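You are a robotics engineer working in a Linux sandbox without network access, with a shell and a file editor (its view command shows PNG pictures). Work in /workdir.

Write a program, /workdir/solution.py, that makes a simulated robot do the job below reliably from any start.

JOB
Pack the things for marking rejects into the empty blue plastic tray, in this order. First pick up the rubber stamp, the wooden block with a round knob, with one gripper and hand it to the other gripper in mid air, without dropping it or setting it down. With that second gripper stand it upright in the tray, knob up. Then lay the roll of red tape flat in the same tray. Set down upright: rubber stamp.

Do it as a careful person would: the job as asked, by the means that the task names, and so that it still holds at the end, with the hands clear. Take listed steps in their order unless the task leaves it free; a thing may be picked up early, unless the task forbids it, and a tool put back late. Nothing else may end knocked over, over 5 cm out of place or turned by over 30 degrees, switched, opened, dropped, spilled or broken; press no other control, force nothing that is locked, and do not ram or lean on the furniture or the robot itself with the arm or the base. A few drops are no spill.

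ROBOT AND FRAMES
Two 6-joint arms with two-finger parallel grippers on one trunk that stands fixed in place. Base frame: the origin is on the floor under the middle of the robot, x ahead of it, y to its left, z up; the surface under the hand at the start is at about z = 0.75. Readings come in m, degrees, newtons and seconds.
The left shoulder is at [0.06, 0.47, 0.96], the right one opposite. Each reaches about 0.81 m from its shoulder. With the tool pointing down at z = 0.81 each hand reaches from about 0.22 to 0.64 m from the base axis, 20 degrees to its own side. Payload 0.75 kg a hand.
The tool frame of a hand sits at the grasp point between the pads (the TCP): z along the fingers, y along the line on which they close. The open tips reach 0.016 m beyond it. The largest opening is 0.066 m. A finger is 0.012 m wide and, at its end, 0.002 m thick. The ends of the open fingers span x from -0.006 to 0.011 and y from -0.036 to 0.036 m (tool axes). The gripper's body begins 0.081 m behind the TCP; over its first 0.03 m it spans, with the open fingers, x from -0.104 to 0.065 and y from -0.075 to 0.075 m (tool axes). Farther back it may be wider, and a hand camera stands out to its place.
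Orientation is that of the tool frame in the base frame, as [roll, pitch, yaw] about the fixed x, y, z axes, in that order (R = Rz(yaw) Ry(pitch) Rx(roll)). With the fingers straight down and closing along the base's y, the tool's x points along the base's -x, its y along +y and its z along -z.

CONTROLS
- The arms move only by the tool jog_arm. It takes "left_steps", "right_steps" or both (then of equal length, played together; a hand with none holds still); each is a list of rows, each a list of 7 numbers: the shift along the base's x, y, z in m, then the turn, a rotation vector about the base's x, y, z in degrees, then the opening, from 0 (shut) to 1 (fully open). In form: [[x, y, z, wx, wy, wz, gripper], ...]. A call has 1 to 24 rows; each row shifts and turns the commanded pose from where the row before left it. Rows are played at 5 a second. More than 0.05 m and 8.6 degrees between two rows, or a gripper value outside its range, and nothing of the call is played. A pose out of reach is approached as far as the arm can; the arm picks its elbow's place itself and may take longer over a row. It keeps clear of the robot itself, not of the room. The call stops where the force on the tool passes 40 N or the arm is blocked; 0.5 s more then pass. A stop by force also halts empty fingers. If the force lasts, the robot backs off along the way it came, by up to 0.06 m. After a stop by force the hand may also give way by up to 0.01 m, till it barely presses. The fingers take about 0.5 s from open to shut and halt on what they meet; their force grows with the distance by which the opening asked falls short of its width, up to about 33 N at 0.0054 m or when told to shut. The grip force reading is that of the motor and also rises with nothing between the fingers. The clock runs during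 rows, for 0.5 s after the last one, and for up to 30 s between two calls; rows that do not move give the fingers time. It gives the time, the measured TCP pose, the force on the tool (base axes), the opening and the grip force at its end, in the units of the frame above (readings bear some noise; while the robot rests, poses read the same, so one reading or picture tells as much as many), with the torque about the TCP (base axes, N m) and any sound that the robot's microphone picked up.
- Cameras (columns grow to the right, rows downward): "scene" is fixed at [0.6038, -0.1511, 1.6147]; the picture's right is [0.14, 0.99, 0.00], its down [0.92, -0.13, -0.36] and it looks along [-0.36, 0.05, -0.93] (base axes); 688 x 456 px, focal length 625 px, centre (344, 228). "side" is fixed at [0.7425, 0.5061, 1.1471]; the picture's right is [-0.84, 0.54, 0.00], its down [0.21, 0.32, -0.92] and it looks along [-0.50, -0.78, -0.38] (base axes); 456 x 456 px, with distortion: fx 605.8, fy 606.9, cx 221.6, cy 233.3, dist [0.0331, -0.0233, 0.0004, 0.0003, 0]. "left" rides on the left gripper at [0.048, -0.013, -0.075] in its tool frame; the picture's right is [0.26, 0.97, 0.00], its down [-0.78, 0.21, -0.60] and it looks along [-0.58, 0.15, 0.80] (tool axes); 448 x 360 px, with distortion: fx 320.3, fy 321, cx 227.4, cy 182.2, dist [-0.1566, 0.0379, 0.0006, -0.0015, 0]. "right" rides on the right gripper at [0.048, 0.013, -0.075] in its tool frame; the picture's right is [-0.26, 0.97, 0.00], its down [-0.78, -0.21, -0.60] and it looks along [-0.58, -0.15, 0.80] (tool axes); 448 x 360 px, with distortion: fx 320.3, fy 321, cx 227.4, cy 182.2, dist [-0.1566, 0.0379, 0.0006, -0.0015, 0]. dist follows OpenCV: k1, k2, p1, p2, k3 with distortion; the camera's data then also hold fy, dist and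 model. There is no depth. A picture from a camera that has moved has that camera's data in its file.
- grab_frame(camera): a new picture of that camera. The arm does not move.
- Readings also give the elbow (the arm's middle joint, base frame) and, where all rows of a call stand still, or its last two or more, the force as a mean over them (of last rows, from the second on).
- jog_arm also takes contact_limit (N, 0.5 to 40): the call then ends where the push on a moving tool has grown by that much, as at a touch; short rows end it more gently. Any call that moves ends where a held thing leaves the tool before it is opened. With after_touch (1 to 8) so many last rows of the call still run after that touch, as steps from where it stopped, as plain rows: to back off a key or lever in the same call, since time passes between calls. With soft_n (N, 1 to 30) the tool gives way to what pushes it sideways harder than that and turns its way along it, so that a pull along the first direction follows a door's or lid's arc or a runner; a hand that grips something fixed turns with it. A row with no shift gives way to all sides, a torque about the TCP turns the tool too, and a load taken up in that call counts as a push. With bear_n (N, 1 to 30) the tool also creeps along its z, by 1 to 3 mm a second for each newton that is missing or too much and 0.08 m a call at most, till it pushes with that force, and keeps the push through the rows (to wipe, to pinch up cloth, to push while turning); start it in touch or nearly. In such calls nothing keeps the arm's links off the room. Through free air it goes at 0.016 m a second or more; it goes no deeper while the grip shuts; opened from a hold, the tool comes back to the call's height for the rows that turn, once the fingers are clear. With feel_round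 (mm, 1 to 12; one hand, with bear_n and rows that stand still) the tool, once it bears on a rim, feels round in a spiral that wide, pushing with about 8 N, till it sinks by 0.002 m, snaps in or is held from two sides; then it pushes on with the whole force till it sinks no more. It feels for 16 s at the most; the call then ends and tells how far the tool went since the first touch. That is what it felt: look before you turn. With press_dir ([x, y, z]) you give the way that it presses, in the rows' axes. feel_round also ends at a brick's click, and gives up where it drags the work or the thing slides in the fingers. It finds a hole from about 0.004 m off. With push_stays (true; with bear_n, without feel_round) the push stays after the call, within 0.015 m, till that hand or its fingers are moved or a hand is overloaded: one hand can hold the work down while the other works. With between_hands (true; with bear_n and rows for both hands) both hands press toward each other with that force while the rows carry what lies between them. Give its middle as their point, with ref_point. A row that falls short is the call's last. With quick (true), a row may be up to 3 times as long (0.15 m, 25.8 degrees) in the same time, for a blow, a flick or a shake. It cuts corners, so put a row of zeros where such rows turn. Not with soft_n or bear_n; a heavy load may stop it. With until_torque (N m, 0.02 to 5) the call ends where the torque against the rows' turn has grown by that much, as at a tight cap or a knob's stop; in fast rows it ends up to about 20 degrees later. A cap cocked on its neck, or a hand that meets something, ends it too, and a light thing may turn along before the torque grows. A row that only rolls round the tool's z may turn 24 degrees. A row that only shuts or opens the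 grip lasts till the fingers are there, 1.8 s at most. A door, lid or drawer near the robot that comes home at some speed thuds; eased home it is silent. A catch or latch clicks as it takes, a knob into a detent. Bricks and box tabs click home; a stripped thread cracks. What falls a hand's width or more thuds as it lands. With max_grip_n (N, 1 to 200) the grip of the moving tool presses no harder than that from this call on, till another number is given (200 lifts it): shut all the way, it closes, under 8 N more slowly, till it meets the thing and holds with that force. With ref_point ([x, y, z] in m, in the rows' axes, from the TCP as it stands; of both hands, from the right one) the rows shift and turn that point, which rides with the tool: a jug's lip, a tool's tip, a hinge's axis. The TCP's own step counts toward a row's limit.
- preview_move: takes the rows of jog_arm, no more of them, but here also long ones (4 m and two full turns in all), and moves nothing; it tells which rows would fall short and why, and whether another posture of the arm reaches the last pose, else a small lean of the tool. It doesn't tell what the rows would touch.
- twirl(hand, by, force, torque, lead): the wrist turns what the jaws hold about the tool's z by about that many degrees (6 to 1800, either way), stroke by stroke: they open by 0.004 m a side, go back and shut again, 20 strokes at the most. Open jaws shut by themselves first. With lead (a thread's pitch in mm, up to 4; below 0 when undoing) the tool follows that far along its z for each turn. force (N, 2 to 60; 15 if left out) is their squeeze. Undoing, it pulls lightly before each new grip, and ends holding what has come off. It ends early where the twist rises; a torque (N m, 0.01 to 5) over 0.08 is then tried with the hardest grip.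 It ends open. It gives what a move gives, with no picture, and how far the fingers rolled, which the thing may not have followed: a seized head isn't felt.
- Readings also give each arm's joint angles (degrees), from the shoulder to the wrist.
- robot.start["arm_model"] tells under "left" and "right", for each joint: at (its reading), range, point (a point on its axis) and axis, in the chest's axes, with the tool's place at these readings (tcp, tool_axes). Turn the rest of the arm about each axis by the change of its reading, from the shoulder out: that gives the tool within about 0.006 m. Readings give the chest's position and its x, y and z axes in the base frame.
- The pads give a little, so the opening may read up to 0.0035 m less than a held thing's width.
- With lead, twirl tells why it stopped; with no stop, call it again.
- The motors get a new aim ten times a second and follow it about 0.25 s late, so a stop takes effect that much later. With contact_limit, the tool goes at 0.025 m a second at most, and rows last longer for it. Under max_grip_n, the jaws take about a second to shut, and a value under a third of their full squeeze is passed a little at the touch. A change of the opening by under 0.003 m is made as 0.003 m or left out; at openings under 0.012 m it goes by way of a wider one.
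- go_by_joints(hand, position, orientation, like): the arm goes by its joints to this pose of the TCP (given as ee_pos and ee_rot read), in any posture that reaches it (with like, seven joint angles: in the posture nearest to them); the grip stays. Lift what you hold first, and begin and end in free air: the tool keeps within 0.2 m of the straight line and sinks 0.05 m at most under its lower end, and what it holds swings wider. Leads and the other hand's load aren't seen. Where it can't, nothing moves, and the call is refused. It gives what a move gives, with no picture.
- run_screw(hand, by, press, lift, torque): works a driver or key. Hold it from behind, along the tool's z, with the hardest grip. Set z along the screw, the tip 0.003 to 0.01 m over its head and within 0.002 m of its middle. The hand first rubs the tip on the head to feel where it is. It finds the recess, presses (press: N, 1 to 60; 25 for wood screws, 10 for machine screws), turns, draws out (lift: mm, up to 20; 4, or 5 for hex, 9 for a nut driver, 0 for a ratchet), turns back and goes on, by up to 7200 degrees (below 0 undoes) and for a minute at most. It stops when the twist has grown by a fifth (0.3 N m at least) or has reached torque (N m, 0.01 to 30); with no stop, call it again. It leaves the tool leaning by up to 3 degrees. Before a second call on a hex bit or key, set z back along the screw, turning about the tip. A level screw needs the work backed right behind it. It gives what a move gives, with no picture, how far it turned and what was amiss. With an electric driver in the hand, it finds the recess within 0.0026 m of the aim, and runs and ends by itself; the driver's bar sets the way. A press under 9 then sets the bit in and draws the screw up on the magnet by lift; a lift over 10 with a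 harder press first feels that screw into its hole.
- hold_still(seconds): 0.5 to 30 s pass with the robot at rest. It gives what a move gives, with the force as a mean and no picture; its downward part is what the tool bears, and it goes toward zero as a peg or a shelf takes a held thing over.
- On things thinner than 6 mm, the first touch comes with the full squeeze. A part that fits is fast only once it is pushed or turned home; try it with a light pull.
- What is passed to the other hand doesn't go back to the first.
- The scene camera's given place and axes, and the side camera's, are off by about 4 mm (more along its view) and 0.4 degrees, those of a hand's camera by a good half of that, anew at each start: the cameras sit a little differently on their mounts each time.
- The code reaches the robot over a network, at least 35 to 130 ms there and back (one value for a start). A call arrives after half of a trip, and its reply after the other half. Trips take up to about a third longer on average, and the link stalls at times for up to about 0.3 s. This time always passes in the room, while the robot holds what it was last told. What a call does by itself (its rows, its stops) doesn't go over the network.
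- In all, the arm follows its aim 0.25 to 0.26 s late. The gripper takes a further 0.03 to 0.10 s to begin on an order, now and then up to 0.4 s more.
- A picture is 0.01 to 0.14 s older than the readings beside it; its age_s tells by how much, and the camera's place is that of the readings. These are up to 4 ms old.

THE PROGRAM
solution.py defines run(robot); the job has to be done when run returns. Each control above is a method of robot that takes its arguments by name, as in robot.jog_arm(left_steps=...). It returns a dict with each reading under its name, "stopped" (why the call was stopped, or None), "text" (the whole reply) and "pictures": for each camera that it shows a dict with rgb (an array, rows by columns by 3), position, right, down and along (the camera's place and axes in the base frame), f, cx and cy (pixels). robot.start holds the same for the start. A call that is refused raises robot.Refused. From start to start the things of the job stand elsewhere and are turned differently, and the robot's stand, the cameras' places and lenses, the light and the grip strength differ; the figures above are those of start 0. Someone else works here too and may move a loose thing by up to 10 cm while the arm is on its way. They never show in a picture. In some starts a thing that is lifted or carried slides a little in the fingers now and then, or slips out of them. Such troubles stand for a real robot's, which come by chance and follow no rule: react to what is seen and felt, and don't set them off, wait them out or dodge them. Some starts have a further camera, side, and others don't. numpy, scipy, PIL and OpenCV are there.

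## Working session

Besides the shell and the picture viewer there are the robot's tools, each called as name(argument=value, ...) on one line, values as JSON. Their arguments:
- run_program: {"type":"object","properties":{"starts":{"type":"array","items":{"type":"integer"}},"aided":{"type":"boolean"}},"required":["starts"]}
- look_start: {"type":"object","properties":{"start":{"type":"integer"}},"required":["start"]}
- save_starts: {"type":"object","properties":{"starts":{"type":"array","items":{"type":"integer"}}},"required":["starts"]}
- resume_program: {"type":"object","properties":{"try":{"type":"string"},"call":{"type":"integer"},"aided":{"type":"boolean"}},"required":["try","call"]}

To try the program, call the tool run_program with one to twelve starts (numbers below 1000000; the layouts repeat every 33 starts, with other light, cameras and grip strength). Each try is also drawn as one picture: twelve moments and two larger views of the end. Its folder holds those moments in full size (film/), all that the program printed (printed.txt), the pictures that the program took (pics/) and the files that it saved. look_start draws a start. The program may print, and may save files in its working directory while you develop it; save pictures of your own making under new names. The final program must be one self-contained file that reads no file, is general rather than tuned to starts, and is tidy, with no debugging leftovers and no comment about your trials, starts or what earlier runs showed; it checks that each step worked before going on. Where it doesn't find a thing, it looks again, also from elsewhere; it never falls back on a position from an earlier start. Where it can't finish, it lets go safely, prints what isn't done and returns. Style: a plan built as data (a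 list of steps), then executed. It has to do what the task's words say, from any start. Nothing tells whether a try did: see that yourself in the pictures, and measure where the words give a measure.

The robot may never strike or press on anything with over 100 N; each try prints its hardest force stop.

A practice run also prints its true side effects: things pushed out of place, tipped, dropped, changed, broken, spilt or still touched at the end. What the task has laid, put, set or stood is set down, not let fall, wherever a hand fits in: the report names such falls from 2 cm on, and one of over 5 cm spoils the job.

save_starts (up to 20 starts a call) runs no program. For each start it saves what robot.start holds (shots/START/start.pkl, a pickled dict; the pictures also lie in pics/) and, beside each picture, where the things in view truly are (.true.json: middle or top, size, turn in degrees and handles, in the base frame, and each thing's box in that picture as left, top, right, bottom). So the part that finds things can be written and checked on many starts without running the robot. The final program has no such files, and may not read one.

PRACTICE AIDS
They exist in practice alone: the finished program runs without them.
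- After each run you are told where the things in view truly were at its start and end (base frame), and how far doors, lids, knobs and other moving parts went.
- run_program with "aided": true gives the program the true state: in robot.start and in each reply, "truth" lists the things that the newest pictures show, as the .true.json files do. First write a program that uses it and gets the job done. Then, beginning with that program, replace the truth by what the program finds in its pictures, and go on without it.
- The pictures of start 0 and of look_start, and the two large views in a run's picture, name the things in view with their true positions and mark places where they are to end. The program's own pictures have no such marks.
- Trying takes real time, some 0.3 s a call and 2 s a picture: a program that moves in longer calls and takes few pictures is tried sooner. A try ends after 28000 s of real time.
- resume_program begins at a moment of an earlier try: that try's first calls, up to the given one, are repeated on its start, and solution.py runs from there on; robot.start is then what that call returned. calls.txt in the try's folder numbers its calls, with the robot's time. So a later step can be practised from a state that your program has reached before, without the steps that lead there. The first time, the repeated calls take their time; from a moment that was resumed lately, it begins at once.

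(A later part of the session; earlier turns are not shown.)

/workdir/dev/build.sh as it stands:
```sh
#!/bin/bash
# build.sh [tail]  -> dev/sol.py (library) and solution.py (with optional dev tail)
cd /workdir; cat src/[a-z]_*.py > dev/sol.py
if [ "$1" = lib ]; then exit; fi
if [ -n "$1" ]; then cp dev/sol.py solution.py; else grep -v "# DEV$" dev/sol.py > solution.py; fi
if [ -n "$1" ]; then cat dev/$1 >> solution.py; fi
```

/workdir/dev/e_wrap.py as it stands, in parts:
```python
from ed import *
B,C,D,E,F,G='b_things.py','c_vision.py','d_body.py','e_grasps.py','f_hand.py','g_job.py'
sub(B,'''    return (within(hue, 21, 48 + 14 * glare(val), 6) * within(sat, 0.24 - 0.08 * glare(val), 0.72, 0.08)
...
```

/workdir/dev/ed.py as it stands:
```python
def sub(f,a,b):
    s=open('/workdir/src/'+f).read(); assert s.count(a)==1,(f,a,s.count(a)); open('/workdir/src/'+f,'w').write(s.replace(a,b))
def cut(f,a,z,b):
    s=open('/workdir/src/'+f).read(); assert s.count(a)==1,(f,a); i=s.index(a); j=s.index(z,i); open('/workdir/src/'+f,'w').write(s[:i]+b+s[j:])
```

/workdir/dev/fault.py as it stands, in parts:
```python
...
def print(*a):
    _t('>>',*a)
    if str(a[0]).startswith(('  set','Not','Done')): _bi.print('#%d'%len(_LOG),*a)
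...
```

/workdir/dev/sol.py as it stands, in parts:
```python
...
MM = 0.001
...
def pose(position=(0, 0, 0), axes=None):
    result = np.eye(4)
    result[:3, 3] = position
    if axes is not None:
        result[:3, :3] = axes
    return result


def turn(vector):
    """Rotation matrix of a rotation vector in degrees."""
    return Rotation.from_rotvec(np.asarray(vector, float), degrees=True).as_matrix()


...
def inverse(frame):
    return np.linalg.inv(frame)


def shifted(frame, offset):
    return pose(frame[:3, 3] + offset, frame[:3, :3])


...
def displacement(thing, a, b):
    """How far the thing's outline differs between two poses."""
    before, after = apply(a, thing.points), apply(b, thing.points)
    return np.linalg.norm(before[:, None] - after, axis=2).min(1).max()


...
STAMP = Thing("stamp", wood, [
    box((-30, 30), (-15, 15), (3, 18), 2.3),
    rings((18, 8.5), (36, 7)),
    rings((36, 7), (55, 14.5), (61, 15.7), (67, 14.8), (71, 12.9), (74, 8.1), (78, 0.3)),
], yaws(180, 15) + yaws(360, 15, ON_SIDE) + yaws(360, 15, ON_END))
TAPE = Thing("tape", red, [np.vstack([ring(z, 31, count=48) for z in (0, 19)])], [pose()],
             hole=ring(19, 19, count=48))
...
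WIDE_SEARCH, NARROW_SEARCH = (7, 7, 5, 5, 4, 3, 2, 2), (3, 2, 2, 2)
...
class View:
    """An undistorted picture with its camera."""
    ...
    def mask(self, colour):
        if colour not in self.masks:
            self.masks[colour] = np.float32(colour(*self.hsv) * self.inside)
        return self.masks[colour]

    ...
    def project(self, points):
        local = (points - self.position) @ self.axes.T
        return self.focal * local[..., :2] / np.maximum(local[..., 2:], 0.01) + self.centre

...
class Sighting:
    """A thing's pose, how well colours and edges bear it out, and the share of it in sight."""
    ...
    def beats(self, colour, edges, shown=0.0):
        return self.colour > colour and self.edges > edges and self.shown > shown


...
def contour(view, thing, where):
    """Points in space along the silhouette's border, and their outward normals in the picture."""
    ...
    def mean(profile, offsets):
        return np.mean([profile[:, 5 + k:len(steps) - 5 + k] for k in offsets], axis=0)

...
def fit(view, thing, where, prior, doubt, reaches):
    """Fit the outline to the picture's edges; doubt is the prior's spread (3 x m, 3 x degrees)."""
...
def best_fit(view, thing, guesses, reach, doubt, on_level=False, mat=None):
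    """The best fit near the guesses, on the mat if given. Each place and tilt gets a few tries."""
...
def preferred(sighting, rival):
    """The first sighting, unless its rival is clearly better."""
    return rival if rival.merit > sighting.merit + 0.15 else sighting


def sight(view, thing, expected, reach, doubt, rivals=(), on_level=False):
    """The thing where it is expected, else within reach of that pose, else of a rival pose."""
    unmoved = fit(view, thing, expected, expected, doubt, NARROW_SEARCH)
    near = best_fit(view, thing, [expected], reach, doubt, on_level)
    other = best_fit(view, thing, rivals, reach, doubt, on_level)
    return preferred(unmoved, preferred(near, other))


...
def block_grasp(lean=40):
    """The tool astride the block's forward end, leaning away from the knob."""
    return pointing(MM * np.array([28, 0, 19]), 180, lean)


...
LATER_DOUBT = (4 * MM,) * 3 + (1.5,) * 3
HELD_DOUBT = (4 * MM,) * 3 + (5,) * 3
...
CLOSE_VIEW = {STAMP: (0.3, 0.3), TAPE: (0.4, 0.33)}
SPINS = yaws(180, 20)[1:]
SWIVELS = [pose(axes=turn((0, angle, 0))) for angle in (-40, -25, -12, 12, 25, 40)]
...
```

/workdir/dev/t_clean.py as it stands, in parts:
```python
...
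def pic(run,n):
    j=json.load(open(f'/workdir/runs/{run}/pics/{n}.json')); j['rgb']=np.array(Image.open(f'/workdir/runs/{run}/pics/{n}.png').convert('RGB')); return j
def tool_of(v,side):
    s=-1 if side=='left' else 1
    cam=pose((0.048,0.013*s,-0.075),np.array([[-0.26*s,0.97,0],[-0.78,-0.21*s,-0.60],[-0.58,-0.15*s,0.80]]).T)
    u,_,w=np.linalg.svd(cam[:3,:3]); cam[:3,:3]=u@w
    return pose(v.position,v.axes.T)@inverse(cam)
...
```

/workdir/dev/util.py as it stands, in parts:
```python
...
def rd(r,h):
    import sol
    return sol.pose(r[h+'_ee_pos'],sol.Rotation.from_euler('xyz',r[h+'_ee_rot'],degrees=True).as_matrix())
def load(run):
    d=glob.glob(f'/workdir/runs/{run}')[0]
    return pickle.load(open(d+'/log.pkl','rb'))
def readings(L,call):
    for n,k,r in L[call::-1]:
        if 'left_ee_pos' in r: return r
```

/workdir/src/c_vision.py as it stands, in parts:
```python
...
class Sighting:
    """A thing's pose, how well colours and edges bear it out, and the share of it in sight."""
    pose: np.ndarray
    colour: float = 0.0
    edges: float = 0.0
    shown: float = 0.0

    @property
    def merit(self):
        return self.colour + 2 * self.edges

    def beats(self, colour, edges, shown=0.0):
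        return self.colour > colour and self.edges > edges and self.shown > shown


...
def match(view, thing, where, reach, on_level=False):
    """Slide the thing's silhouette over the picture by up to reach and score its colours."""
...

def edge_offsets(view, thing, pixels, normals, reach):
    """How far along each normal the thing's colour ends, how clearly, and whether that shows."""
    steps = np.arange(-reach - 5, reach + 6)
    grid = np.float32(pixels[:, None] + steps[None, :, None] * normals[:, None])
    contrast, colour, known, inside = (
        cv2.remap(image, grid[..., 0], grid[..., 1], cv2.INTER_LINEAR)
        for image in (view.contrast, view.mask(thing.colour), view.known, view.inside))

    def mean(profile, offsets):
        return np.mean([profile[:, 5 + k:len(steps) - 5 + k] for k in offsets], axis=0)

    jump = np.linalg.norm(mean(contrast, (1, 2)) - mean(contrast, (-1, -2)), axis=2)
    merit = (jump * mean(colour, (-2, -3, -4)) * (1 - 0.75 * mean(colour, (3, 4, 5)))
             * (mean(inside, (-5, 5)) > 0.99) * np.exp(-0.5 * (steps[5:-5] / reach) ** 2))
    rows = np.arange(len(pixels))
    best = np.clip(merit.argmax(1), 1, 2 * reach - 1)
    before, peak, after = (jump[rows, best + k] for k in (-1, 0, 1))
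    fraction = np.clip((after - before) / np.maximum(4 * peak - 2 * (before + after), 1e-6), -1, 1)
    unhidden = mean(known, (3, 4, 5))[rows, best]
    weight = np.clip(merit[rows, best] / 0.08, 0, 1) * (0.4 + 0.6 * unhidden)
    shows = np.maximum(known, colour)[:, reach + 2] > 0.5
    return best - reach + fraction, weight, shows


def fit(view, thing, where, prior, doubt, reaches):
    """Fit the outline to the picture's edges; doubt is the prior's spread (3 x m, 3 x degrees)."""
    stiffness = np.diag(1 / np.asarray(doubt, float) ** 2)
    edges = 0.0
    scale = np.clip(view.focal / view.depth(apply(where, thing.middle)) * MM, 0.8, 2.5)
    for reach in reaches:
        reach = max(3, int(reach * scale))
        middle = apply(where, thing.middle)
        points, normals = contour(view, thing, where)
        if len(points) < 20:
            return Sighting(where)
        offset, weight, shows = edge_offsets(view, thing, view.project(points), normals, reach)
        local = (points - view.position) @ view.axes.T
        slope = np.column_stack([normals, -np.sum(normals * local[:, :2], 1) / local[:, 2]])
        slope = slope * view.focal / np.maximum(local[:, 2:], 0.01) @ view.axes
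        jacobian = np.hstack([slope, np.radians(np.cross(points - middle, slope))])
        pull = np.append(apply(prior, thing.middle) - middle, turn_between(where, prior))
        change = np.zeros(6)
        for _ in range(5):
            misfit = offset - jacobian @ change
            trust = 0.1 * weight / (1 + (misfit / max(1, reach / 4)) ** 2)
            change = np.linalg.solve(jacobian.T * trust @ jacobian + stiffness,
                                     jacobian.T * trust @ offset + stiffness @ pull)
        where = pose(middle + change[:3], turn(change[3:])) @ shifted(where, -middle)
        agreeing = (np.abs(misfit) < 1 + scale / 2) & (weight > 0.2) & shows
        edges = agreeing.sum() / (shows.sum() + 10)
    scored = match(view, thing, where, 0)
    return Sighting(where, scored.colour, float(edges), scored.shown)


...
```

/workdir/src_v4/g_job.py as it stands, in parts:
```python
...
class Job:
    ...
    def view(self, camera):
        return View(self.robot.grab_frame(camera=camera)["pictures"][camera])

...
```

View /workdir/dev/a.png

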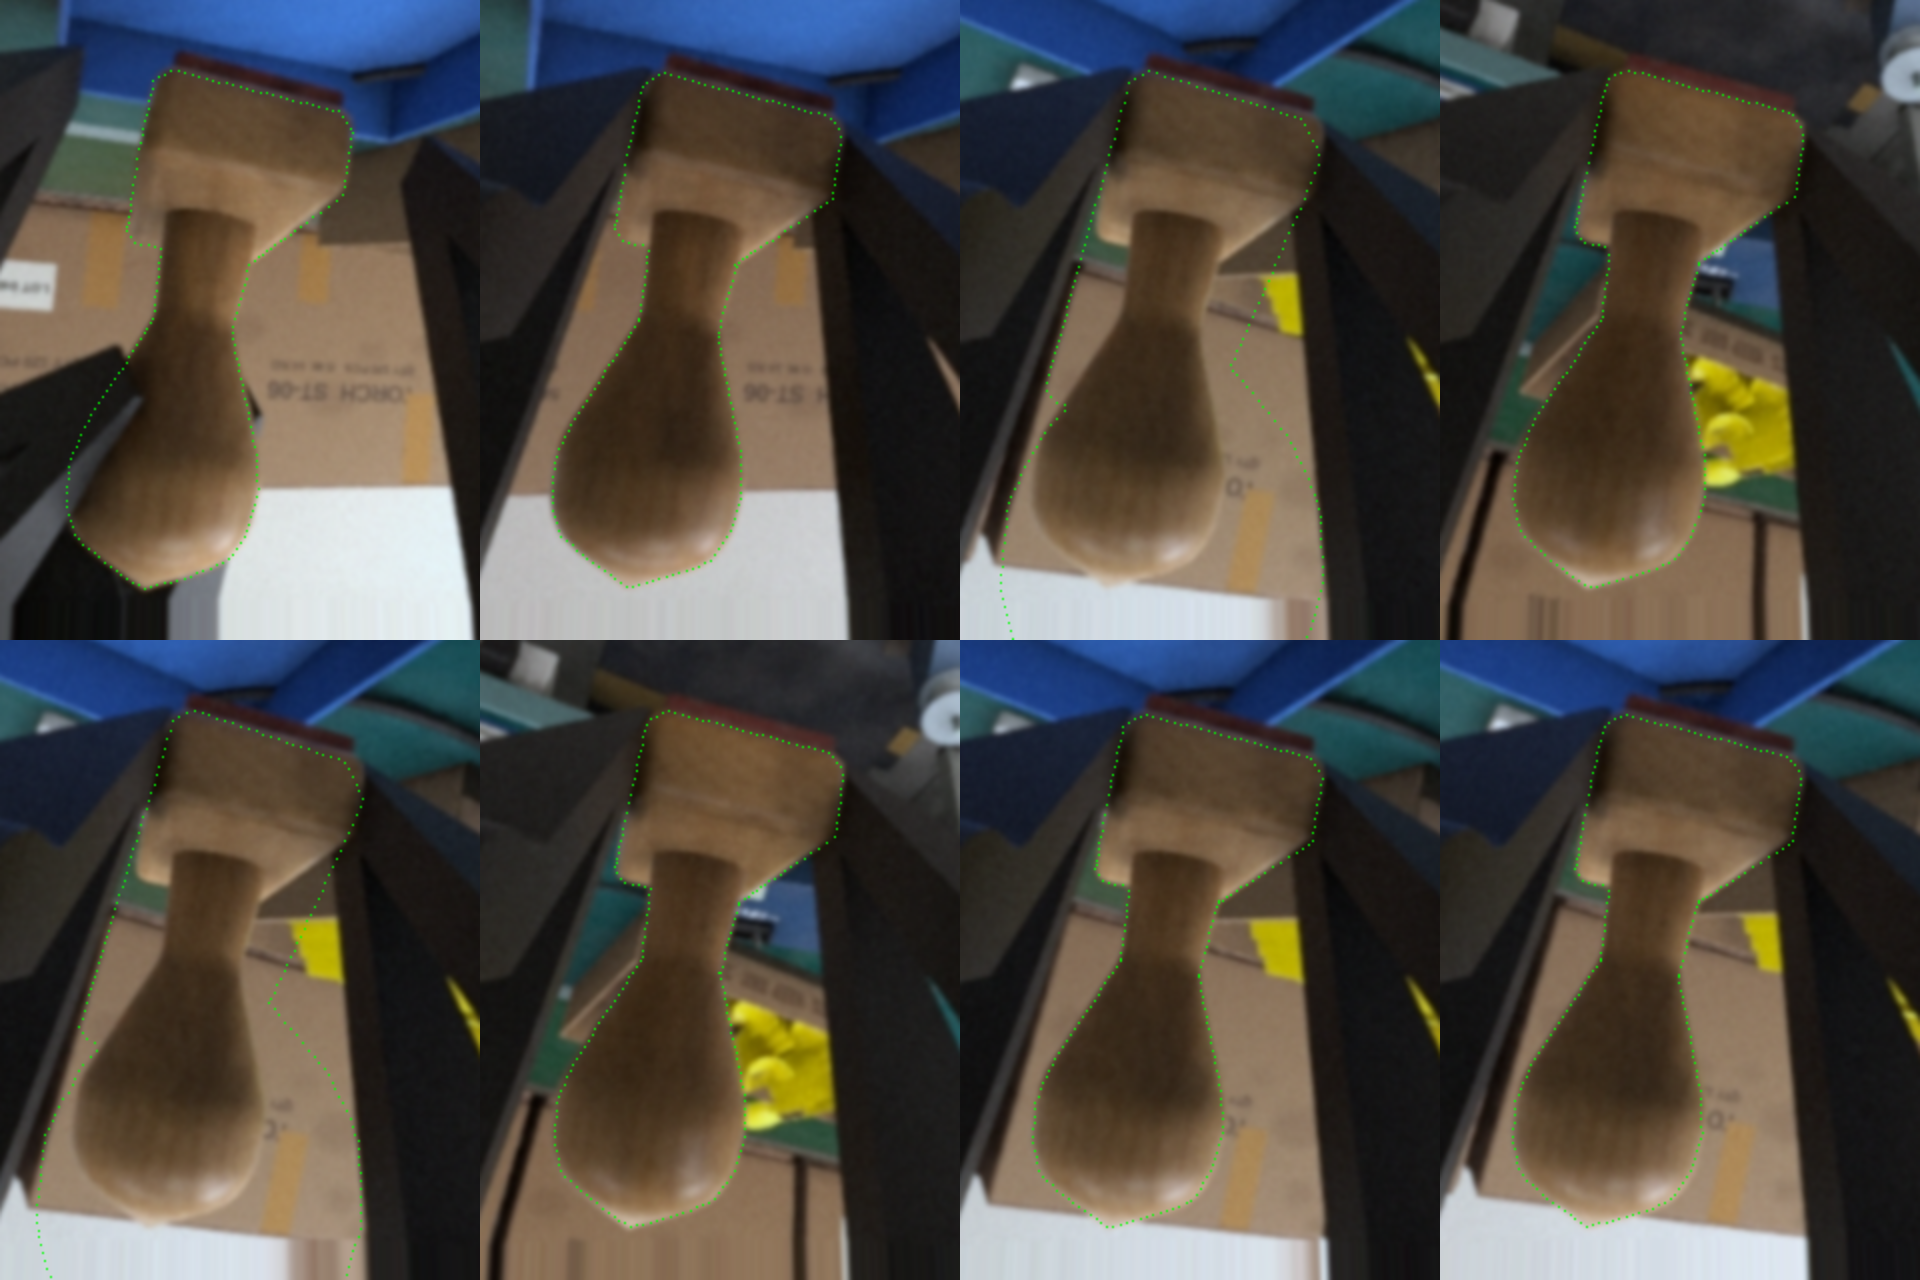

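```bash
cd /workdir/dev; ls ../runs | cut -c1-3 | sort | uniq -c | tr '\n' ' '; cat > mk_held.py <<'EOF'
# dataset of held pictures with their true pose
from util import *
from t_clean import *
import os
from multiprocessing import Pool
def logged(d):
    run=d.split('/')[-1]; L,S,st=load(run); out=[]
    for i,s in enumerate(S):
        if s.get('kind')!='sight' or s['args'][1]!=HELD_DOUBT: continue
        cam,p=list(L[s['call']][2]['pictures'].items())[0]
        if s['q'][1]<0.4: continue
        out.append(dict(id='%s/%d'%(run,i),pic=p,side=cam,thing=s['thing'],pose=s['pose'],tool=rd(readings(L,s['call']),cam)))
    return out
def clean(d):
    run=d.split('/')[-1]; out=[]
    names=[os.path.basename(f)[:-4] for f in sorted(glob.glob(d+'/pics/*_left.png'))][1:]
    if 'fell short' in open(d+'/printed.txt').read(): names=names[4:]
    v=View(pic(run,names[3])); T=tool_of(v,'left')
    f=sight(v,STAMP,T@inverse(block_grasp()),.01,LATER_DOUBT); held=inverse(T)@f.pose
    for n in names[4:]:
        p=pic(run,n); v=View(p); T=tool_of(v,'left')
        f=sight(v,STAMP,T@held,.01,HELD_DOUBT); held=inverse(T)@f.pose
        out.append(dict(id=run+'/'+n,pic=p,side='left',thing='stamp',pose=f.pose,tool=T))
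    return out
if __name__=='__main__':
    with Pool(2) as P:
        A=sum(P.map(logged,sorted(glob.glob('/workdir/runs/018*')+glob.glob('/workdir/runs/020*'))),[])
        B=sum(P.map(clean,sorted(sum((glob.glob('/workdir/runs/%s*'%g) for g in('021','026','027')),[]))),[])
    from collections import Counter
    print(Counter((e['side'],e['thing']) for e in A),len(B))
    pickle.dump(A+B,open('held.pkl','wb'))
EOF
time python mk_held.py
```

```text
      1 003       1 004       1 005       1 006       4 007      12 008      12 012      12 014      10 018      10 019      12 020      12 021       1 022       1 023       1 024       1 025      12 026      12 027 Counter({('right', 'tape'): 84, ('right', 'stamp'): 66, ('left', 'stamp'): 66}) 112
real	0m9.415s
user	0m14.525s
sys	0m1.054s
```

```bash
cd /workdir/dev; cat > mk_cands.py <<'EOF'
from util import *
import sol
from sol import *
from multiprocessing import Pool
TH={t.name:t for t in (STAMP,TAPE)}
D=pickle.load(open('held.pkl','rb'))
def allfits(v,th,guesses):
    out=[]; orig=sol.fit
    def spy(*a): f=orig(*a); out.append(f); return f
    sol.fit=spy; best_fit(v,th,guesses,.01,HELD_DOUBT); sol.fit=orig
    return out
def one(i):
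    e=D[i]; v=View(e['pic']); th=TH[e['thing']]; T=e['tool']; true=inverse(T)@e['pose']; rng=np.random.default_rng(i); res=[]
    for k in range(4):
        if k==0: h=true
        elif k==1: h=pose(axes=turn((0,rng.choice([-1,1])*rng.uniform(10,35),0)))@true
        elif k==2:
            a=rng.uniform(0,6.28); h=shifted(true,rng.uniform(5,10)*MM*np.array([np.cos(a),0,np.sin(a)]))
        else:
            a=rng.uniform(0,6.28); h=pose(rng.uniform(2,6)*MM*np.array([np.cos(a),0,np.sin(a)]),turn((0,rng.uniform(-15,15),0)))@true
        u=fit(v,th,T@h,T@h,HELD_DOUBT,NARROW_SEARCH)
        near=allfits(v,th,[T@h]); other=allfits(v,th,[T@s@h for s in SWIVELS]+[T@h@s for s in SPINS])
        res.append((k,T@h,u,near,other))
    return res
if __name__=='__main__':
    with Pool(2) as P: R=P.map(one,range(len(D)))
    pickle.dump(R,open('cands.pkl','wb'))
EOF
time python mk_cands.py
cat > ev_held.py <<'EOF'
from util import *
import sol
from sol import *
from collections import defaultdict
TH={t.name:t for t in (STAMP,TAPE)}
D=pickle.load(open('held.pkl','rb')); R=pickle.load(open('cands.pkl','rb'))
adv=defaultdict(list); res=defaultdict(list)
for e,r in zip(D,R):
    th=TH[e['thing']]; key=(e['side'],e['thing'])
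    for k,prior,u,near,other in r:
        best=lambda fs:max(fs+[Sighting(pose())],key=lambda f:f.merit)
        f=preferred(u,preferred(best(near),best(other)))
        err=displacement(th,f.pose,e['pose'])*1e3
        res[key,k].append((err,f.beats(*CLOSE_VIEW[th])))
        if k==0:
            bad=[c for c in near+other if displacement(th,c.pose,e['pose'])>.01]
            if bad: adv[key].append((best(bad).merit-u.merit,e['id']))
for key in adv: print(key,[(round(a,2),i[9:]) for a,i in sorted(adv[key])[::-1][:8]])
for key in sorted(res):
    a=np.array(res[key]); print(key,len(a),'err>5 %d >10 %d (accepted %d)'%((a[:,0]>5).sum(),(a[:,0]>10).sum(),((a[:,0]>10)&(a[:,1]>0)).sum()))
EOF
python ev_held.py
```

```text
('right', 'stamp') [(-0.11, '30/11'), (-0.14, '9063/13'), (-0.15, '853/12'), (-0.15, '66/11'), (-0.15, '777777/11'), (-0.21, '111882/11'), (-0.21, '777777/11'), (-0.21, '777777/10')]
('left', 'stamp') [(0.18, '790156/104_left'), (0.16, '30/21'), (0.15, '790156/083_left'), (0.13, '790156/127_left'), (0.09, '635301/082_left'), (0.05, '635301/087_left'), (-0.0, '890576/091_left'), (-0.0, '790156/122_left')]
('right', 'tape') [(-0.31, '201026/39'), (-0.58, '201026/44'), (-0.64, '66/41'), (-0.64, '30/36'), (-0.65, '33/35'), (-0.7, '66/32'), (-0.71, '66/35'), (-0.71, '30/40')]
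(('left', 'stamp'), 0) 178 err>5 3 >10 3 (accepted 3)
(('left', 'stamp'), 1) 178 err>5 25 >10 20 (accepted 18)
(('left', 'stamp'), 2) 178 err>5 14 >10 7 (accepted 6)
(('left', 'stamp'), 3) 178 err>5 12 >10 8 (accepted 7)
(('right', 'stamp'), 0) 66 err>5 0 >10 0 (accepted 0)
(('right', 'stamp'), 1) 66 err>5 3 >10 1 (accepted 1)
(('right', 'stamp'), 2) 66 err>5 1 >10 0 (accepted 0)
(('right', 'stamp'), 3) 66 err>5 2 >10 0 (accepted 0)
(('right', 'tape'), 0) 84 err>5 0 >10 0 (accepted 0)
(('right', 'tape'), 1) 84 err>5 0 >10 0 (accepted 0)
(('right', 'tape'), 2) 84 err>5 0 >10 0 (accepted 0)
(('right', 'tape'), 3) 84 err>5 0 >10 0 (accepted 0)
real	3m11.471s
user	5m59.520s
sys	0m0.847s
```

```bash
cd /workdir/dev; cat > feats.py <<'EOF'
from util import *
import sol
from sol import *
from multiprocessing import Pool
TH={t.name:t for t in (STAMP,TAPE)}
D=pickle.load(open('held.pkl','rb')); R=pickle.load(open('cands.pkl','rb'))
def profile(v,th,where,logim):
    pts,n=contour(v,th,where)
    if len(pts)<20: return None
    px=v.project(pts); steps=np.arange(-7,8)
    g=np.float32(px[:,None]+steps[None,:,None]*n[:,None])
    rm=lambda im:cv2.remap(im,g[...,0],g[...,1],cv2.INTER_LINEAR).astype(np.float16)
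    return dict(rgb=rm(v.rgb),colour=rm(v.mask(th.colour)),known=rm(v.known),inside=rm(v.inside))
def one(i):
    e=D[i]; v=View(e['pic']); th=TH[e['thing']]; out=[]
    if e['thing']!='stamp': return None
    for k,prior,u,near,other in R[i]:
        c=[]
        for kind,fs in (('u',[u]),('n',near),('o',other)):
            for f in fs: c.append(dict(kind=kind,c=f.colour,e=f.edges,s=f.shown,err=1e3*displacement(th,f.pose,e['pose']),d=1e3*displacement(th,f.pose,prior),p=profile(v,th,f.pose,None)))
        out.append(c)
    return out
if __name__=='__main__':
    with Pool(2) as P: F=P.map(one,range(len(D)))
    pickle.dump([(e['id'],e['side'],f) for e,f in zip(D,F) if f],open('feats.pkl','wb'))
EOF
time python feats.py; ls -la feats.pkl
cat > ev2.py <<'EOF'
import pickle,numpy as np,sys
F=pickle.load(open('feats.pkl','rb'))
def plain(p,thr,mode,eps=.05,hid=1,tol=1):
    if p is None: return 0
    rgb=p['rgb'].astype(np.float32); L=np.log(rgb+eps) if mode=='log' else np.sqrt(rgb)*2
    J=np.linalg.norm((L[:,3:-1]+L[:,4:]-L[:,1:-3]-L[:,:-4])/2,axis=2) # offsets -5..5
    peak=J[:,5-tol:6+tol].max(1); far=np.maximum(J[:,:2].max(1),J[:,-2:].max(1))
    col=p['colour'][:,3:6].astype(np.float32).mean(1); known=p['known'].astype(np.float32)
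    shows=(np.maximum(known[:,4],p['colour'][:,4])>.5)&(p['inside'][:,-1]>.99)
    w=shows*(hid+(1-hid)*known[:,10:13].mean(1))
    ok=np.clip(peak/thr,0,1)*(peak>far)*(col>.3)
    return float((ok*w).sum()/(w.sum()+10))
def judge(score,margin,name):
    out=[];adv=[]
    for side in('left','right'):
        cnt=np.zeros((4,2),int)
        for id,s,f in F:
            if s!=side: continue
            for k,c in enumerate(f):
                for x in c: x['m']=score(x)
                best=lambda kind:max([x for x in c if x['kind']==kind],key=lambda x:x['m'],default=dict(m=-9))
                pref=lambda a,b:b if b['m']>a['m']+margin else a
                r=pref(best('u'),pref(best('n'),best('o')))
                cnt[k]+=[r['err']>5,r['err']>10]
                if k==0:
                    bad=[x['m'] for x in c if x['err']>10]
                    if bad: adv.append(max(bad)-best('u')['m'])
        out.append(' '.join('%d/%d'%tuple(x) for x in cnt))
    print('%-40s'%name,' | '.join(out),np.round(sorted(adv)[::-1][:4],2),flush=True)
if __name__=='__main__':
    judge(lambda x:x['c']+2*x['e'],.15,'present')
    judge(lambda x:x['c']+2*x['e'],.3,'present .3')
    judge(lambda x:x['c']+4*x['e'],.3,'4e')
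    for thr in(.15,.3):
        for hid in(1,.3,0):
            for id,s,f in F:
                for c in f:
                    for x in c: x['pl']=plain(x['p'],thr,'log',hid=hid)
            judge(lambda x:x['c']+2*x['pl'],.15,f'c+2pl thr{thr} hid{hid}')
            judge(lambda x:x['c']+x['e']+2*x['pl'],.15,f'c+e+2pl thr{thr} hid{hid}')
EOF
time python ev2.py
```

```text
-rw-r--r-- 1 agent agent 420887681 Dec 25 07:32 feats.pkl
present                                  3/3 25/20 14/7 12/8 | 0/0 3/1 1/0 2/0 [0.18 0.16 0.15 0.13]
present .3                               0/0 41/30 15/4 20/10 | 0/0 8/4 4/0 5/0 [0.18 0.16 0.15 0.13]
4e                                       0/0 20/16 15/7 11/7 | 0/0 4/2 1/0 2/0 [0.2  0.19 0.18 0.16]
c+2pl thr0.15 hid1                       0/0 17/11 12/6 9/5 | 0/0 4/2 1/1 4/0 [-0.02 -0.04 -0.04 -0.06]
c+e+2pl thr0.15 hid1                     0/0 13/9 12/6 9/5 | 0/0 2/0 1/1 1/0 [-0.1  -0.12 -0.13 -0.16]
c+2pl thr0.15 hid0.3                     0/0 17/10 12/5 10/5 | 0/0 2/0 2/1 4/0 [ 0.   -0.02 -0.02 -0.03]
c+e+2pl thr0.15 hid0.3                   0/0 14/10 12/6 9/5 | 0/0 2/0 1/1 1/0 [-0.08 -0.08 -0.12 -0.15]
c+2pl thr0.15 hid0                       0/0 17/11 12/6 10/4 | 0/0 2/0 3/1 4/0 [0.07 0.05 0.03 0.02]
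c+e+2pl thr0.15 hid0                     0/0 14/11 12/5 10/5 | 0/0 2/0 1/1 1/0 [-0.07 -0.07 -0.07 -0.1 ]
c+2pl thr0.3 hid1                        0/0 17/11 12/6 9/5 | 0/0 5/2 1/1 4/0 [-0.03 -0.04 -0.05 -0.07]
c+e+2pl thr0.3 hid1                      0/0 13/9 12/6 9/5 | 0/0 3/0 1/1 1/0 [-0.11 -0.12 -0.15 -0.16]
c+2pl thr0.3 hid0.3                      0/0 17/10 12/5 10/5 | 0/0 3/0 2/1 4/0 [-0.   -0.03 -0.06 -0.06]
c+e+2pl thr0.3 hid0.3                    0/0 14/9 12/5 10/5 | 0/0 3/0 1/1 1/0 [-0.09 -0.09 -0.12 -0.16]
c+2pl thr0.3 hid0                        0/0 17/9 12/6 10/4 | 0/0 3/0 2/1 5/0 [ 0.05  0.   -0.01 -0.02]
c+e+2pl thr0.3 hid0                      0/0 15/9 12/6 10/5 | 0/0 3/0 1/1 1/0 [-0.08 -0.08 -0.08 -0.15]
real	0m47.915s
user	1m21.404s
sys	0m3.238s

real	0m18.412s
user	0m18.148s
sys	0m0.352s
```

```bash
cd /workdir/dev; cat > ev3.py <<'EOF'
from ev2 import *
for id,s,f in F:
    for k,c in enumerate(f):
        for x in c: x['pl']=plain(x['p'],.2,'log'); x['m']=x['c']+x['e']+2*x['pl']
        best=lambda kind:max([x for x in c if x['kind']==kind],key=lambda x:x['m'],default=dict(m=-9))
        pref=lambda a,b:b if b['m']>a['m']+.15 else a
        r=pref(best('u'),pref(best('n'),best('o')))
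        if r['err']>7:
            o=min(c,key=lambda x:x['err'])
            print(id,s,k,'chosen',r['kind'],'err %.0f c%.2f e%.2f pl%.2f'%(r['err'],r['c'],r['e'],r['pl']),'| oracle',o['kind'],'err %.0f c%.2f e%.2f pl%.2f'%(o['err'],o['c'],o['e'],o['pl']))
a=np.array([(f[0][0]['c'],f[0][0]['e'],f[0][0]['pl']) for id,s,f in F]); print(np.percentile(a,[0,5,50],axis=0).round(2))
EOF
python ev3.py
```

```text
018_start31415/17 left 1 chosen n err 7 c0.85 e0.78 pl0.68 | oracle o err 0 c0.83 e0.88 pl0.70
018_start359/21 left 2 chosen u err 10 c0.47 e0.30 pl0.36 | oracle u err 10 c0.47 e0.30 pl0.36
020_start113/22 left 2 chosen u err 12 c0.49 e0.33 pl0.37 | oracle n err 10 c0.54 e0.24 pl0.24
020_start113/22 left 3 chosen o err 23 c0.40 e0.37 pl0.56 | oracle u err 14 c0.43 e0.27 pl0.34
020_start293/18 left 1 chosen u err 8 c0.45 e0.32 pl0.48 | oracle u err 8 c0.45 e0.32 pl0.48
020_start293/18 left 3 chosen o err 55 c0.69 e0.42 pl0.37 | oracle o err 11 c0.48 e0.20 pl0.23
020_start293/21 left 1 chosen o err 54 c0.63 e0.37 pl0.43 | oracle o err 9 c0.50 e0.14 pl0.21
020_start293/21 left 2 chosen u err 8 c0.41 e0.31 pl0.39 | oracle u err 8 c0.41 e0.31 pl0.39
020_start78/18 left 2 chosen o err 49 c0.64 e0.34 pl0.38 | oracle n err 5 c0.51 e0.30 pl0.31
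020_start9063/11 right 2 chosen o err 11 c0.49 e0.52 pl0.56 | oracle u err 8 c0.50 e0.46 pl0.43
021_start121125/087_left left 1 chosen o err 9 c0.53 e0.23 pl0.35 | oracle o err 9 c0.58 e0.24 pl0.19
021_start121125/087_left left 2 chosen u err 7 c0.36 e0.07 pl0.31 | oracle u err 7 c0.36 e0.07 pl0.31
021_start121125/096_left left 1 chosen u err 22 c0.46 e0.22 pl0.23 | oracle o err 9 c0.59 e0.18 pl0.24
021_start34445/138_left left 2 chosen u err 7 c0.48 e0.41 pl0.54 | oracle n err 5 c0.52 e0.47 pl0.53
021_start499055/084_left left 2 chosen u err 7 c0.45 e0.38 pl0.44 | oracle u err 7 c0.45 e0.38 pl0.44
021_start851338/082_left left 2 chosen o err 45 c0.65 e0.49 pl0.38 | oracle n err 7 c0.58 e0.31 pl0.30
026_start226441/088_left left 2 chosen o err 12 c0.55 e0.50 pl0.58 | oracle u err 10 c0.49 e0.43 pl0.44
026_start226441/088_left left 3 chosen o err 10 c0.54 e0.49 pl0.57 | oracle o err 10 c0.54 e0.49 pl0.57
026_start656409/094_left left 1 chosen o err 7 c0.55 e0.28 pl0.33 | oracle o err 7 c0.55 e0.28 pl0.33
026_start849588/078_left left 1 chosen o err 51 c0.64 e0.43 pl0.35 | oracle o err 11 c0.52 e0.24 pl0.23
026_start849588/083_left left 1 chosen o err 49 c0.61 e0.43 pl0.44 | oracle u err 8 c0.45 e0.31 pl0.45
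027_start635301/087_left left 1 chosen o err 53 c0.74 e0.45 pl0.36 | oracle o err 14 c0.48 e0.27 pl0.19
027_start635301/087_left left 2 chosen o err 51 c0.56 e0.37 pl0.37 | oracle u err 8 c0.36 e0.18 pl0.32
027_start635301/087_left left 3 chosen o err 20 c0.51 e0.23 pl0.33 | oracle o err 13 c0.48 e0.27 pl0.20
027_start790156/083_left left 1 chosen o err 57 c0.79 e0.54 pl0.48 | oracle o err 1 c0.57 e0.37 pl0.58
027_start790156/104_left left 1 chosen n err 25 c0.52 e0.28 pl0.34 | oracle o err 4 c0.58 e0.33 pl0.29
027_start790156/104_left left 3 chosen o err 47 c0.69 e0.44 pl0.40 | oracle o err 5 c0.59 e0.30 pl0.26
027_start790156/122_left left 1 chosen o err 48 c0.67 e0.41 pl0.40 | oracle o err 5 c0.58 e0.31 pl0.32
027_start790156/122_left left 3 chosen o err 47 c0.67 e0.43 pl0.40 | oracle o err 5 c0.59 e0.31 pl0.29
027_start890576/091_left left 1 chosen u err 12 c0.59 e0.49 pl0.53 | oracle o err 1 c0.67 e0.55 pl0.53
[[0.45 0.38 0.45]
 [0.49 0.46 0.6 ]
 [0.61 0.66 0.7 ]]
```

```bash
cd /workdir/dev; cp -r ../src ../src_v6; cat t_scene.py | head -40; cat > ev4.py <<'EOF'
from ev2 import *
def crisp(p,thr,usecol):
    if p is None: return 0
    shade=np.log(p['rgb'].astype(np.float32)+.05)
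    jump=np.linalg.norm(shade[:,3:]-shade[:,:-3],axis=2)
    peak,beside=jump[:,4:8].max(1),jump[:,[0,1,-2,-1]].max(1)
    shows=np.maximum(p['known'][:,4],p['colour'][:,4])>.5
    ok=np.clip(peak/thr,0,1)*(peak>beside)*shows
    if usecol: ok=ok*(p['colour'][:,4]>.3)
    return float(ok.sum()/(shows.sum()+10))
for thr in (.2,.3):
  for uc in (0,1):
    for id,s,f in F:
        for c in f:
            for x in c: x['pl']=crisp(x['p'],thr,uc)
    judge(lambda x:x['c']+x['e']+2*x['pl'],.15,f'c+e+2pl thr{thr} col{uc}')
    judge(lambda x:x['c']+2*x['e']+2*x['pl'],.2,f'c+2e+2pl thr{thr} col{uc}')
    judge(lambda x:x['c']+2*x['e']+3*x['pl'],.2,f'c+2e+3pl thr{thr} col{uc}')
EOF
python ev4.py
```

```text
from util import *
import sol,time,sys,os
from multiprocessing import Pool
CAM=sys.argv[1]; THS=[getattr(sol,n) for n in sys.argv[2].split(',')]
def one(s):
    v=sol.View(shot(s)['pictures'][CAM]); T=truth(s); out=[]
    for th in THS:
        t=T.get(NAMES[th.name])
        if t is None: continue
        t0=time.time(); f=sol.search_bench(v,th)
        e=np.linalg.norm(f.pose[:2,3]-t['centre'][:2])*1e3; y=sol.heading_of(f.pose[:3,0])-t['yaw']+(90 if th is sol.TRAY else 0)
        y=(y+90)%180-90 if th is not sol.TAPE else 0
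        out.append((th.name,f.beats(*sol.CLEAR_VIEW[th]),e,abs(y),f.colour,f.edges,f.shown,f.pose[2,2],time.time()-t0))
    return s,out
S=eval(sys.argv[3]) if len(sys.argv)>3 else sorted(int(d) for d in os.listdir('/workdir/shots')); R={}
with Pool(2) as p:
  for s,out in p.imap(one,S):
    for n,ok,e,y,c,ed,sh,up,t in out:
        if ok and e<(35 if CAM=='scene' else 60) and up>.95: R.setdefault(n,[]).append((e,y,c,ed,t))
        elif ok or CAM=='scene': print(s,n[-6:],'FALSE' if ok else 'miss','e%.0f c%.2f e%.2f s%.2f up%.1f'%(e,c,ed,sh,up),end='; ')
print(); np.set_printoptions(precision=2,suppress=True,linewidth=200)
for k,a in R.items():
    a=np.array(a); print(k,len(a),'err',np.percentile(a[:,0],[50,90,100]),'yaw',np.percentile(a[:,1],[50,100]),'c',np.percentile(a[:,2],[0,5,50]),'e',np.percentile(a[:,3],[0,5,50]),'t',a[:,4].mean().round(1))
c+e+2pl thr0.2 col0                      0/0 15/9 12/6 9/5 | 0/0 2/1 1/1 1/0 [-0.13 -0.15 -0.15 -0.17]
c+2e+2pl thr0.2 col0                     0/0 15/10 13/6 10/5 | 0/0 2/1 1/1 1/0 [-0.14 -0.2  -0.24 -0.25]
c+2e+3pl thr0.2 col0                     0/0 15/9 12/6 9/5 | 0/0 1/0 1/1 1/0 [-0.21 -0.23 -0.29 -0.3 ]
c+e+2pl thr0.2 col1                      0/0 14/9 11/6 9/5 | 0/0 3/1 1/1 1/0 [-0.12 -0.15 -0.17 -0.18]
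c+2e+2pl thr0.2 col1                     0/0 14/10 11/6 9/5 | 0/0 3/1 1/1 1/0 [-0.17 -0.23 -0.25 -0.26]
c+2e+3pl thr0.2 col1                     0/0 14/9 11/6 9/5 | 0/0 2/1 1/1 1/0 [-0.26 -0.29 -0.3  -0.32]
c+e+2pl thr0.3 col0                      0/0 16/9 13/6 9/5 | 0/0 2/1 1/1 1/0 [-0.14 -0.15 -0.16 -0.19]
c+2e+2pl thr0.3 col0                     0/0 15/10 13/6 10/5 | 0/0 1/0 1/1 1/0 [-0.15 -0.2  -0.25 -0.25]
c+2e+3pl thr0.3 col0                     0/0 14/9 12/6 9/5 | 0/0 1/0 1/1 1/0 [-0.22 -0.24 -0.3  -0.31]
c+e+2pl thr0.3 col1                      0/0 15/8 11/6 9/5 | 0/0 3/1 1/1 1/0 [-0.13 -0.16 -0.18 -0.19]
c+2e+2pl thr0.3 col1                     0/0 14/10 11/6 9/5 | 0/0 3/1 1/1 1/0 [-0.17 -0.24 -0.26 -0.27]
c+2e+3pl thr0.3 col1                     0/0 13/9 11/6 9/5 | 0/0 2/1 1/1 1/0 [-0.25 -0.31 -0.31 -0.33]
```

```bash
cd /workdir/dev; ls ../shots | wc -l; (time python t_scene.py scene STAMP,TAPE,TRAY,BOTTLE) > scene_old.txt 2>&1; cat scene_old.txt
```

```text
180
Still running in the background as job /tmp/bash_jobs.1000/e280be76200a (pid 9398).
```

```bash
cd /workdir/dev; cat scene_old.txt; cat > e_crisp.py <<'EOF'
from ed import *
C='c_vision.py'
sub(C,'''    """A thing's pose, how well colours and edges bear it out, and the share of it in sight."""
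    pose: np.ndarray
    colour: float = 0.0
    edges: float = 0.0
    shown: float = 0.0

    @property
    def merit(self):
        return self.colour + 2 * self.edges
''','''    """A thing's pose, how well the picture bears it out, and the share of it in sight."""
    pose: np.ndarray
    colour: float = 0.0
    edges: float = 0.0
    crispness: float = 0.0
    shown: float = 0.0

    @property
    def merit(self):
        return self.colour + self.edges + 2 * self.crispness
''')
sub(C,'''def edge_offsets(view, thing, pixels, normals, reach):
    """How far along each normal the thing's colour ends, how clearly, and whether that shows."""
    steps = np.arange(-reach - 5, reach + 6)
    grid = np.float32(pixels[:, None] + steps[None, :, None] * normals[:, None])
    contrast, colour, known, inside = (
        cv2.remap(image, grid[..., 0], grid[..., 1], cv2.INTER_LINEAR)
''','''def profiles(image, pixels, normals, steps):
    """The image's values at these steps along each normal."""
    grid = np.float32(pixels[:, None] + steps[None, :, None] * normals[:, None])
    return cv2.remap(image, grid[..., 0], grid[..., 1], cv2.INTER_LINEAR)


def shade_breaks(view, pixels, normals):
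    """How abruptly the shade changes at each pixel. This tells wood from cardboard behind it."""
    shade = np.log(profiles(view.rgb, pixels, normals, np.arange(-7, 8)) + 0.05)
    jump = np.linalg.norm(shade[:, 3:] - shade[:, :-3], axis=2)
    peak, beside = jump[:, 4:8].max(1), jump[:, [0, 1, -2, -1]].max(1)
    return np.clip(peak / 0.25, 0, 1) * (peak > beside)


def edge_offsets(view, thing, pixels, normals, reach):
    """How far along each normal the thing's colour ends, how clearly, and whether that shows."""
    steps = np.arange(-reach - 5, reach + 6)
    contrast, colour, known, inside = (
        profiles(image, pixels, normals, steps)
''')
sub(C,'''    edges = 0.0
    scale''','''    scale''')
sub(C,'''        agreeing = (np.abs(misfit) < 1 + scale / 2) & (weight > 0.2) & shows
        edges = agreeing.sum() / (shows.sum() + 10)
    scored = match(view, thing, where, 0)
    return Sighting(where, scored.colour, float(edges), scored.shown)
''','''    counted = shows / (shows.sum() + 10)
    edges = counted @ ((np.abs(misfit) < 1 + scale / 2) & (weight > 0.2))
    crispness = counted @ shade_breaks(view, view.project(points), normals)
    scored = match(view, thing, where, 0)
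    return Sighting(where, scored.colour, edges, crispness, scored.shown)
''')
EOF
python e_crisp.py; ./build.sh lib; python t_clean.py; time python mk_cands.py; python ev_held.py
```

```text
11 bottle miss e14 c0.30 e0.60 s0.27 up1.0; 53 bottle miss e30 c0.48 e0.56 s0.15 up1.0; 75 bottle miss e206 c0.22 e0.37 s0.97 up1.0; 76 bottle miss e302 c0.00 e0.00 s0.00 up1.0; 86 bottle miss e17 c0.30 e0.81 s0.42 up1.0; 113 bottle miss e13 c0.00 e0.62 s0.00 up1.0; 853 bottle miss e22 c0.00 e0.68 s0.00 up1.0; 1001 bottle miss e280 c0.00 e0.00 s0.00 up1.0; 9063 bottle miss e41 c0.45 e0.42 s0.12 up1.0; 90919 bottle miss e512 c0.00 e0.00 s0.00 up1.0; 111882 bottle miss e168 c0.28 e0.65 s0.19 up1.0; 
stamp 180 err [ 5.59  9.56 15.15] yaw [0.45 3.05] c [0.81 0.93 0.97] e [0.78 0.87 0.9 ] t 4.4
tape 180 err [ 5.97  9.56 15.71] yaw [0. 0.] c [0.86 0.89 0.92] e [0.8  0.88 0.93] t 0.0
tray 180 err [ 6.06 10.1  19.72] yaw [0.25 1.44] c [0.72 0.83 0.94] e [0.64 0.73 0.93] t 2.5
spray bottle 163 err [11.05 16.45 28.62] yaw [ 2.15 47.45] c [0.38 0.43 0.58] e [0.41 0.46 0.62] t 0.5

real	11m13.298s
user	21m47.970s
sys	0m1.457s
0.5877498388290405 0.6613756613756614 [-9.2 -0.4 32.3]
079 unmoved 0.62 0.47 d1.8 chosen 0.62 0.47 [-8.9  1.2 32.2] [-0.8  0.9  0.3] d1.8
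083 unmoved 0.55 0.42 d0.3 chosen 0.55 0.42 [-8.8  1.4 32.2] [-0.3  0.1 -0. ] d0.3
099 unmoved 0.58 0.52 d1.8 chosen 0.58 0.52 [-9.4  1.7 33.4] [ 0.4 -1.1  0.3] d1.8
104 unmoved 0.52 0.42 d1.3 chosen 0.52 0.42 [-9.2  1.4 32.6] [-0.2  0.9 -0.3] d1.3
117 unmoved 0.59 0.52 d1.4 chosen 0.59 0.52 [-9.5  1.7 33.6] [ 0.3 -0.8  0.3] d1.4
122 unmoved 0.55 0.44 d1.8 chosen 0.55 0.44 [-9.   1.4 32.2] [-0.3  0.9 -0.3] d1.8
127 unmoved 0.56 0.46 d0.1 chosen 0.56 0.46 [-8.9  1.4 32.2] [-0.   0.1  0. ] d0.1
('right', 'stamp') [(np.float64(-0.17), '111882/11'), (np.float64(-0.18), '66/11'), (np.float64(-0.2), '853/12'), (np.float64(-0.23), '68/9'), (np.float64(-0.25), '9063/13'), (np.float64(-0.25), '30/11'), (np.float64(-0.25), '359/10'), (np.float64(-0.28), '359/9')]
('left', 'stamp') [(np.float64(-0.11), '890576/091_left'), (np.float64(-0.15), '691966/075_left'), (np.float64(-0.17), '133212/078_left'), (np.float64(-0.19), '431254/089_left'), (np.float64(-0.21), '68/21'), (np.float64(-0.25), '133212/083_left'), (np.float64(-0.25), '790156/083_left'), (np.float64(-0.25), '87/17')]
('right', 'tape') [(np.float64(-0.57), '66/41'), (np.float64(-0.69), '30/36'), (np.float64(-0.74), '201026/39'), (np.float64(-0.75), '66/36'), (np.float64(-0.76), '66/35'), (np.float64(-0.76), '66/32'), (np.float64(-0.77), '30/40'), (np.float64(-0.78), '113/42')]
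(('left', 'stamp'), 0) 178 err>5 0 >10 0 (accepted 0)
(('left', 'stamp'), 1) 178 err>5 17 >10 11 (accepted 9)
(('left', 'stamp'), 2) 178 err>5 12 >10 6 (accepted 5)
(('left', 'stamp'), 3) 178 err>5 10 >10 5 (accepted 4)
(('right', 'stamp'), 0) 66 err>5 0 >10 0 (accepted 0)
(('right', 'stamp'), 1) 66 err>5 2 >10 0 (accepted 0)
(('right', 'stamp'), 2) 66 err>5 1 >10 1 (accepted 1)
(('right', 'stamp'), 3) 66 err>5 1 >10 0 (accepted 0)
(('right', 'tape'), 0) 84 err>5 0 >10 0 (accepted 0)
(('right', 'tape'), 1) 84 err>5 0 >10 0 (accepted 0)
(('right', 'tape'), 2) 84 err>5 0 >10 0 (accepted 0)
(('right', 'tape'), 3) 84 err>5 0 >10 0 (accepted 0)
real	3m6.011s
user	6m2.526s
sys	0m1.034s
```

```bash
cd /workdir/dev; (time python t_scene.py scene STAMP,TAPE,TRAY,BOTTLE) > scene_new.txt 2>&1; (time python t_resight.py '018*' '019*' '020*') > resight_new.txt 2>&1; cat scene_new.txt resight_new.txt
```

```text
Still running in the background as job /tmp/bash_jobs.1000/69f5543913c3 (pid 9602).
```

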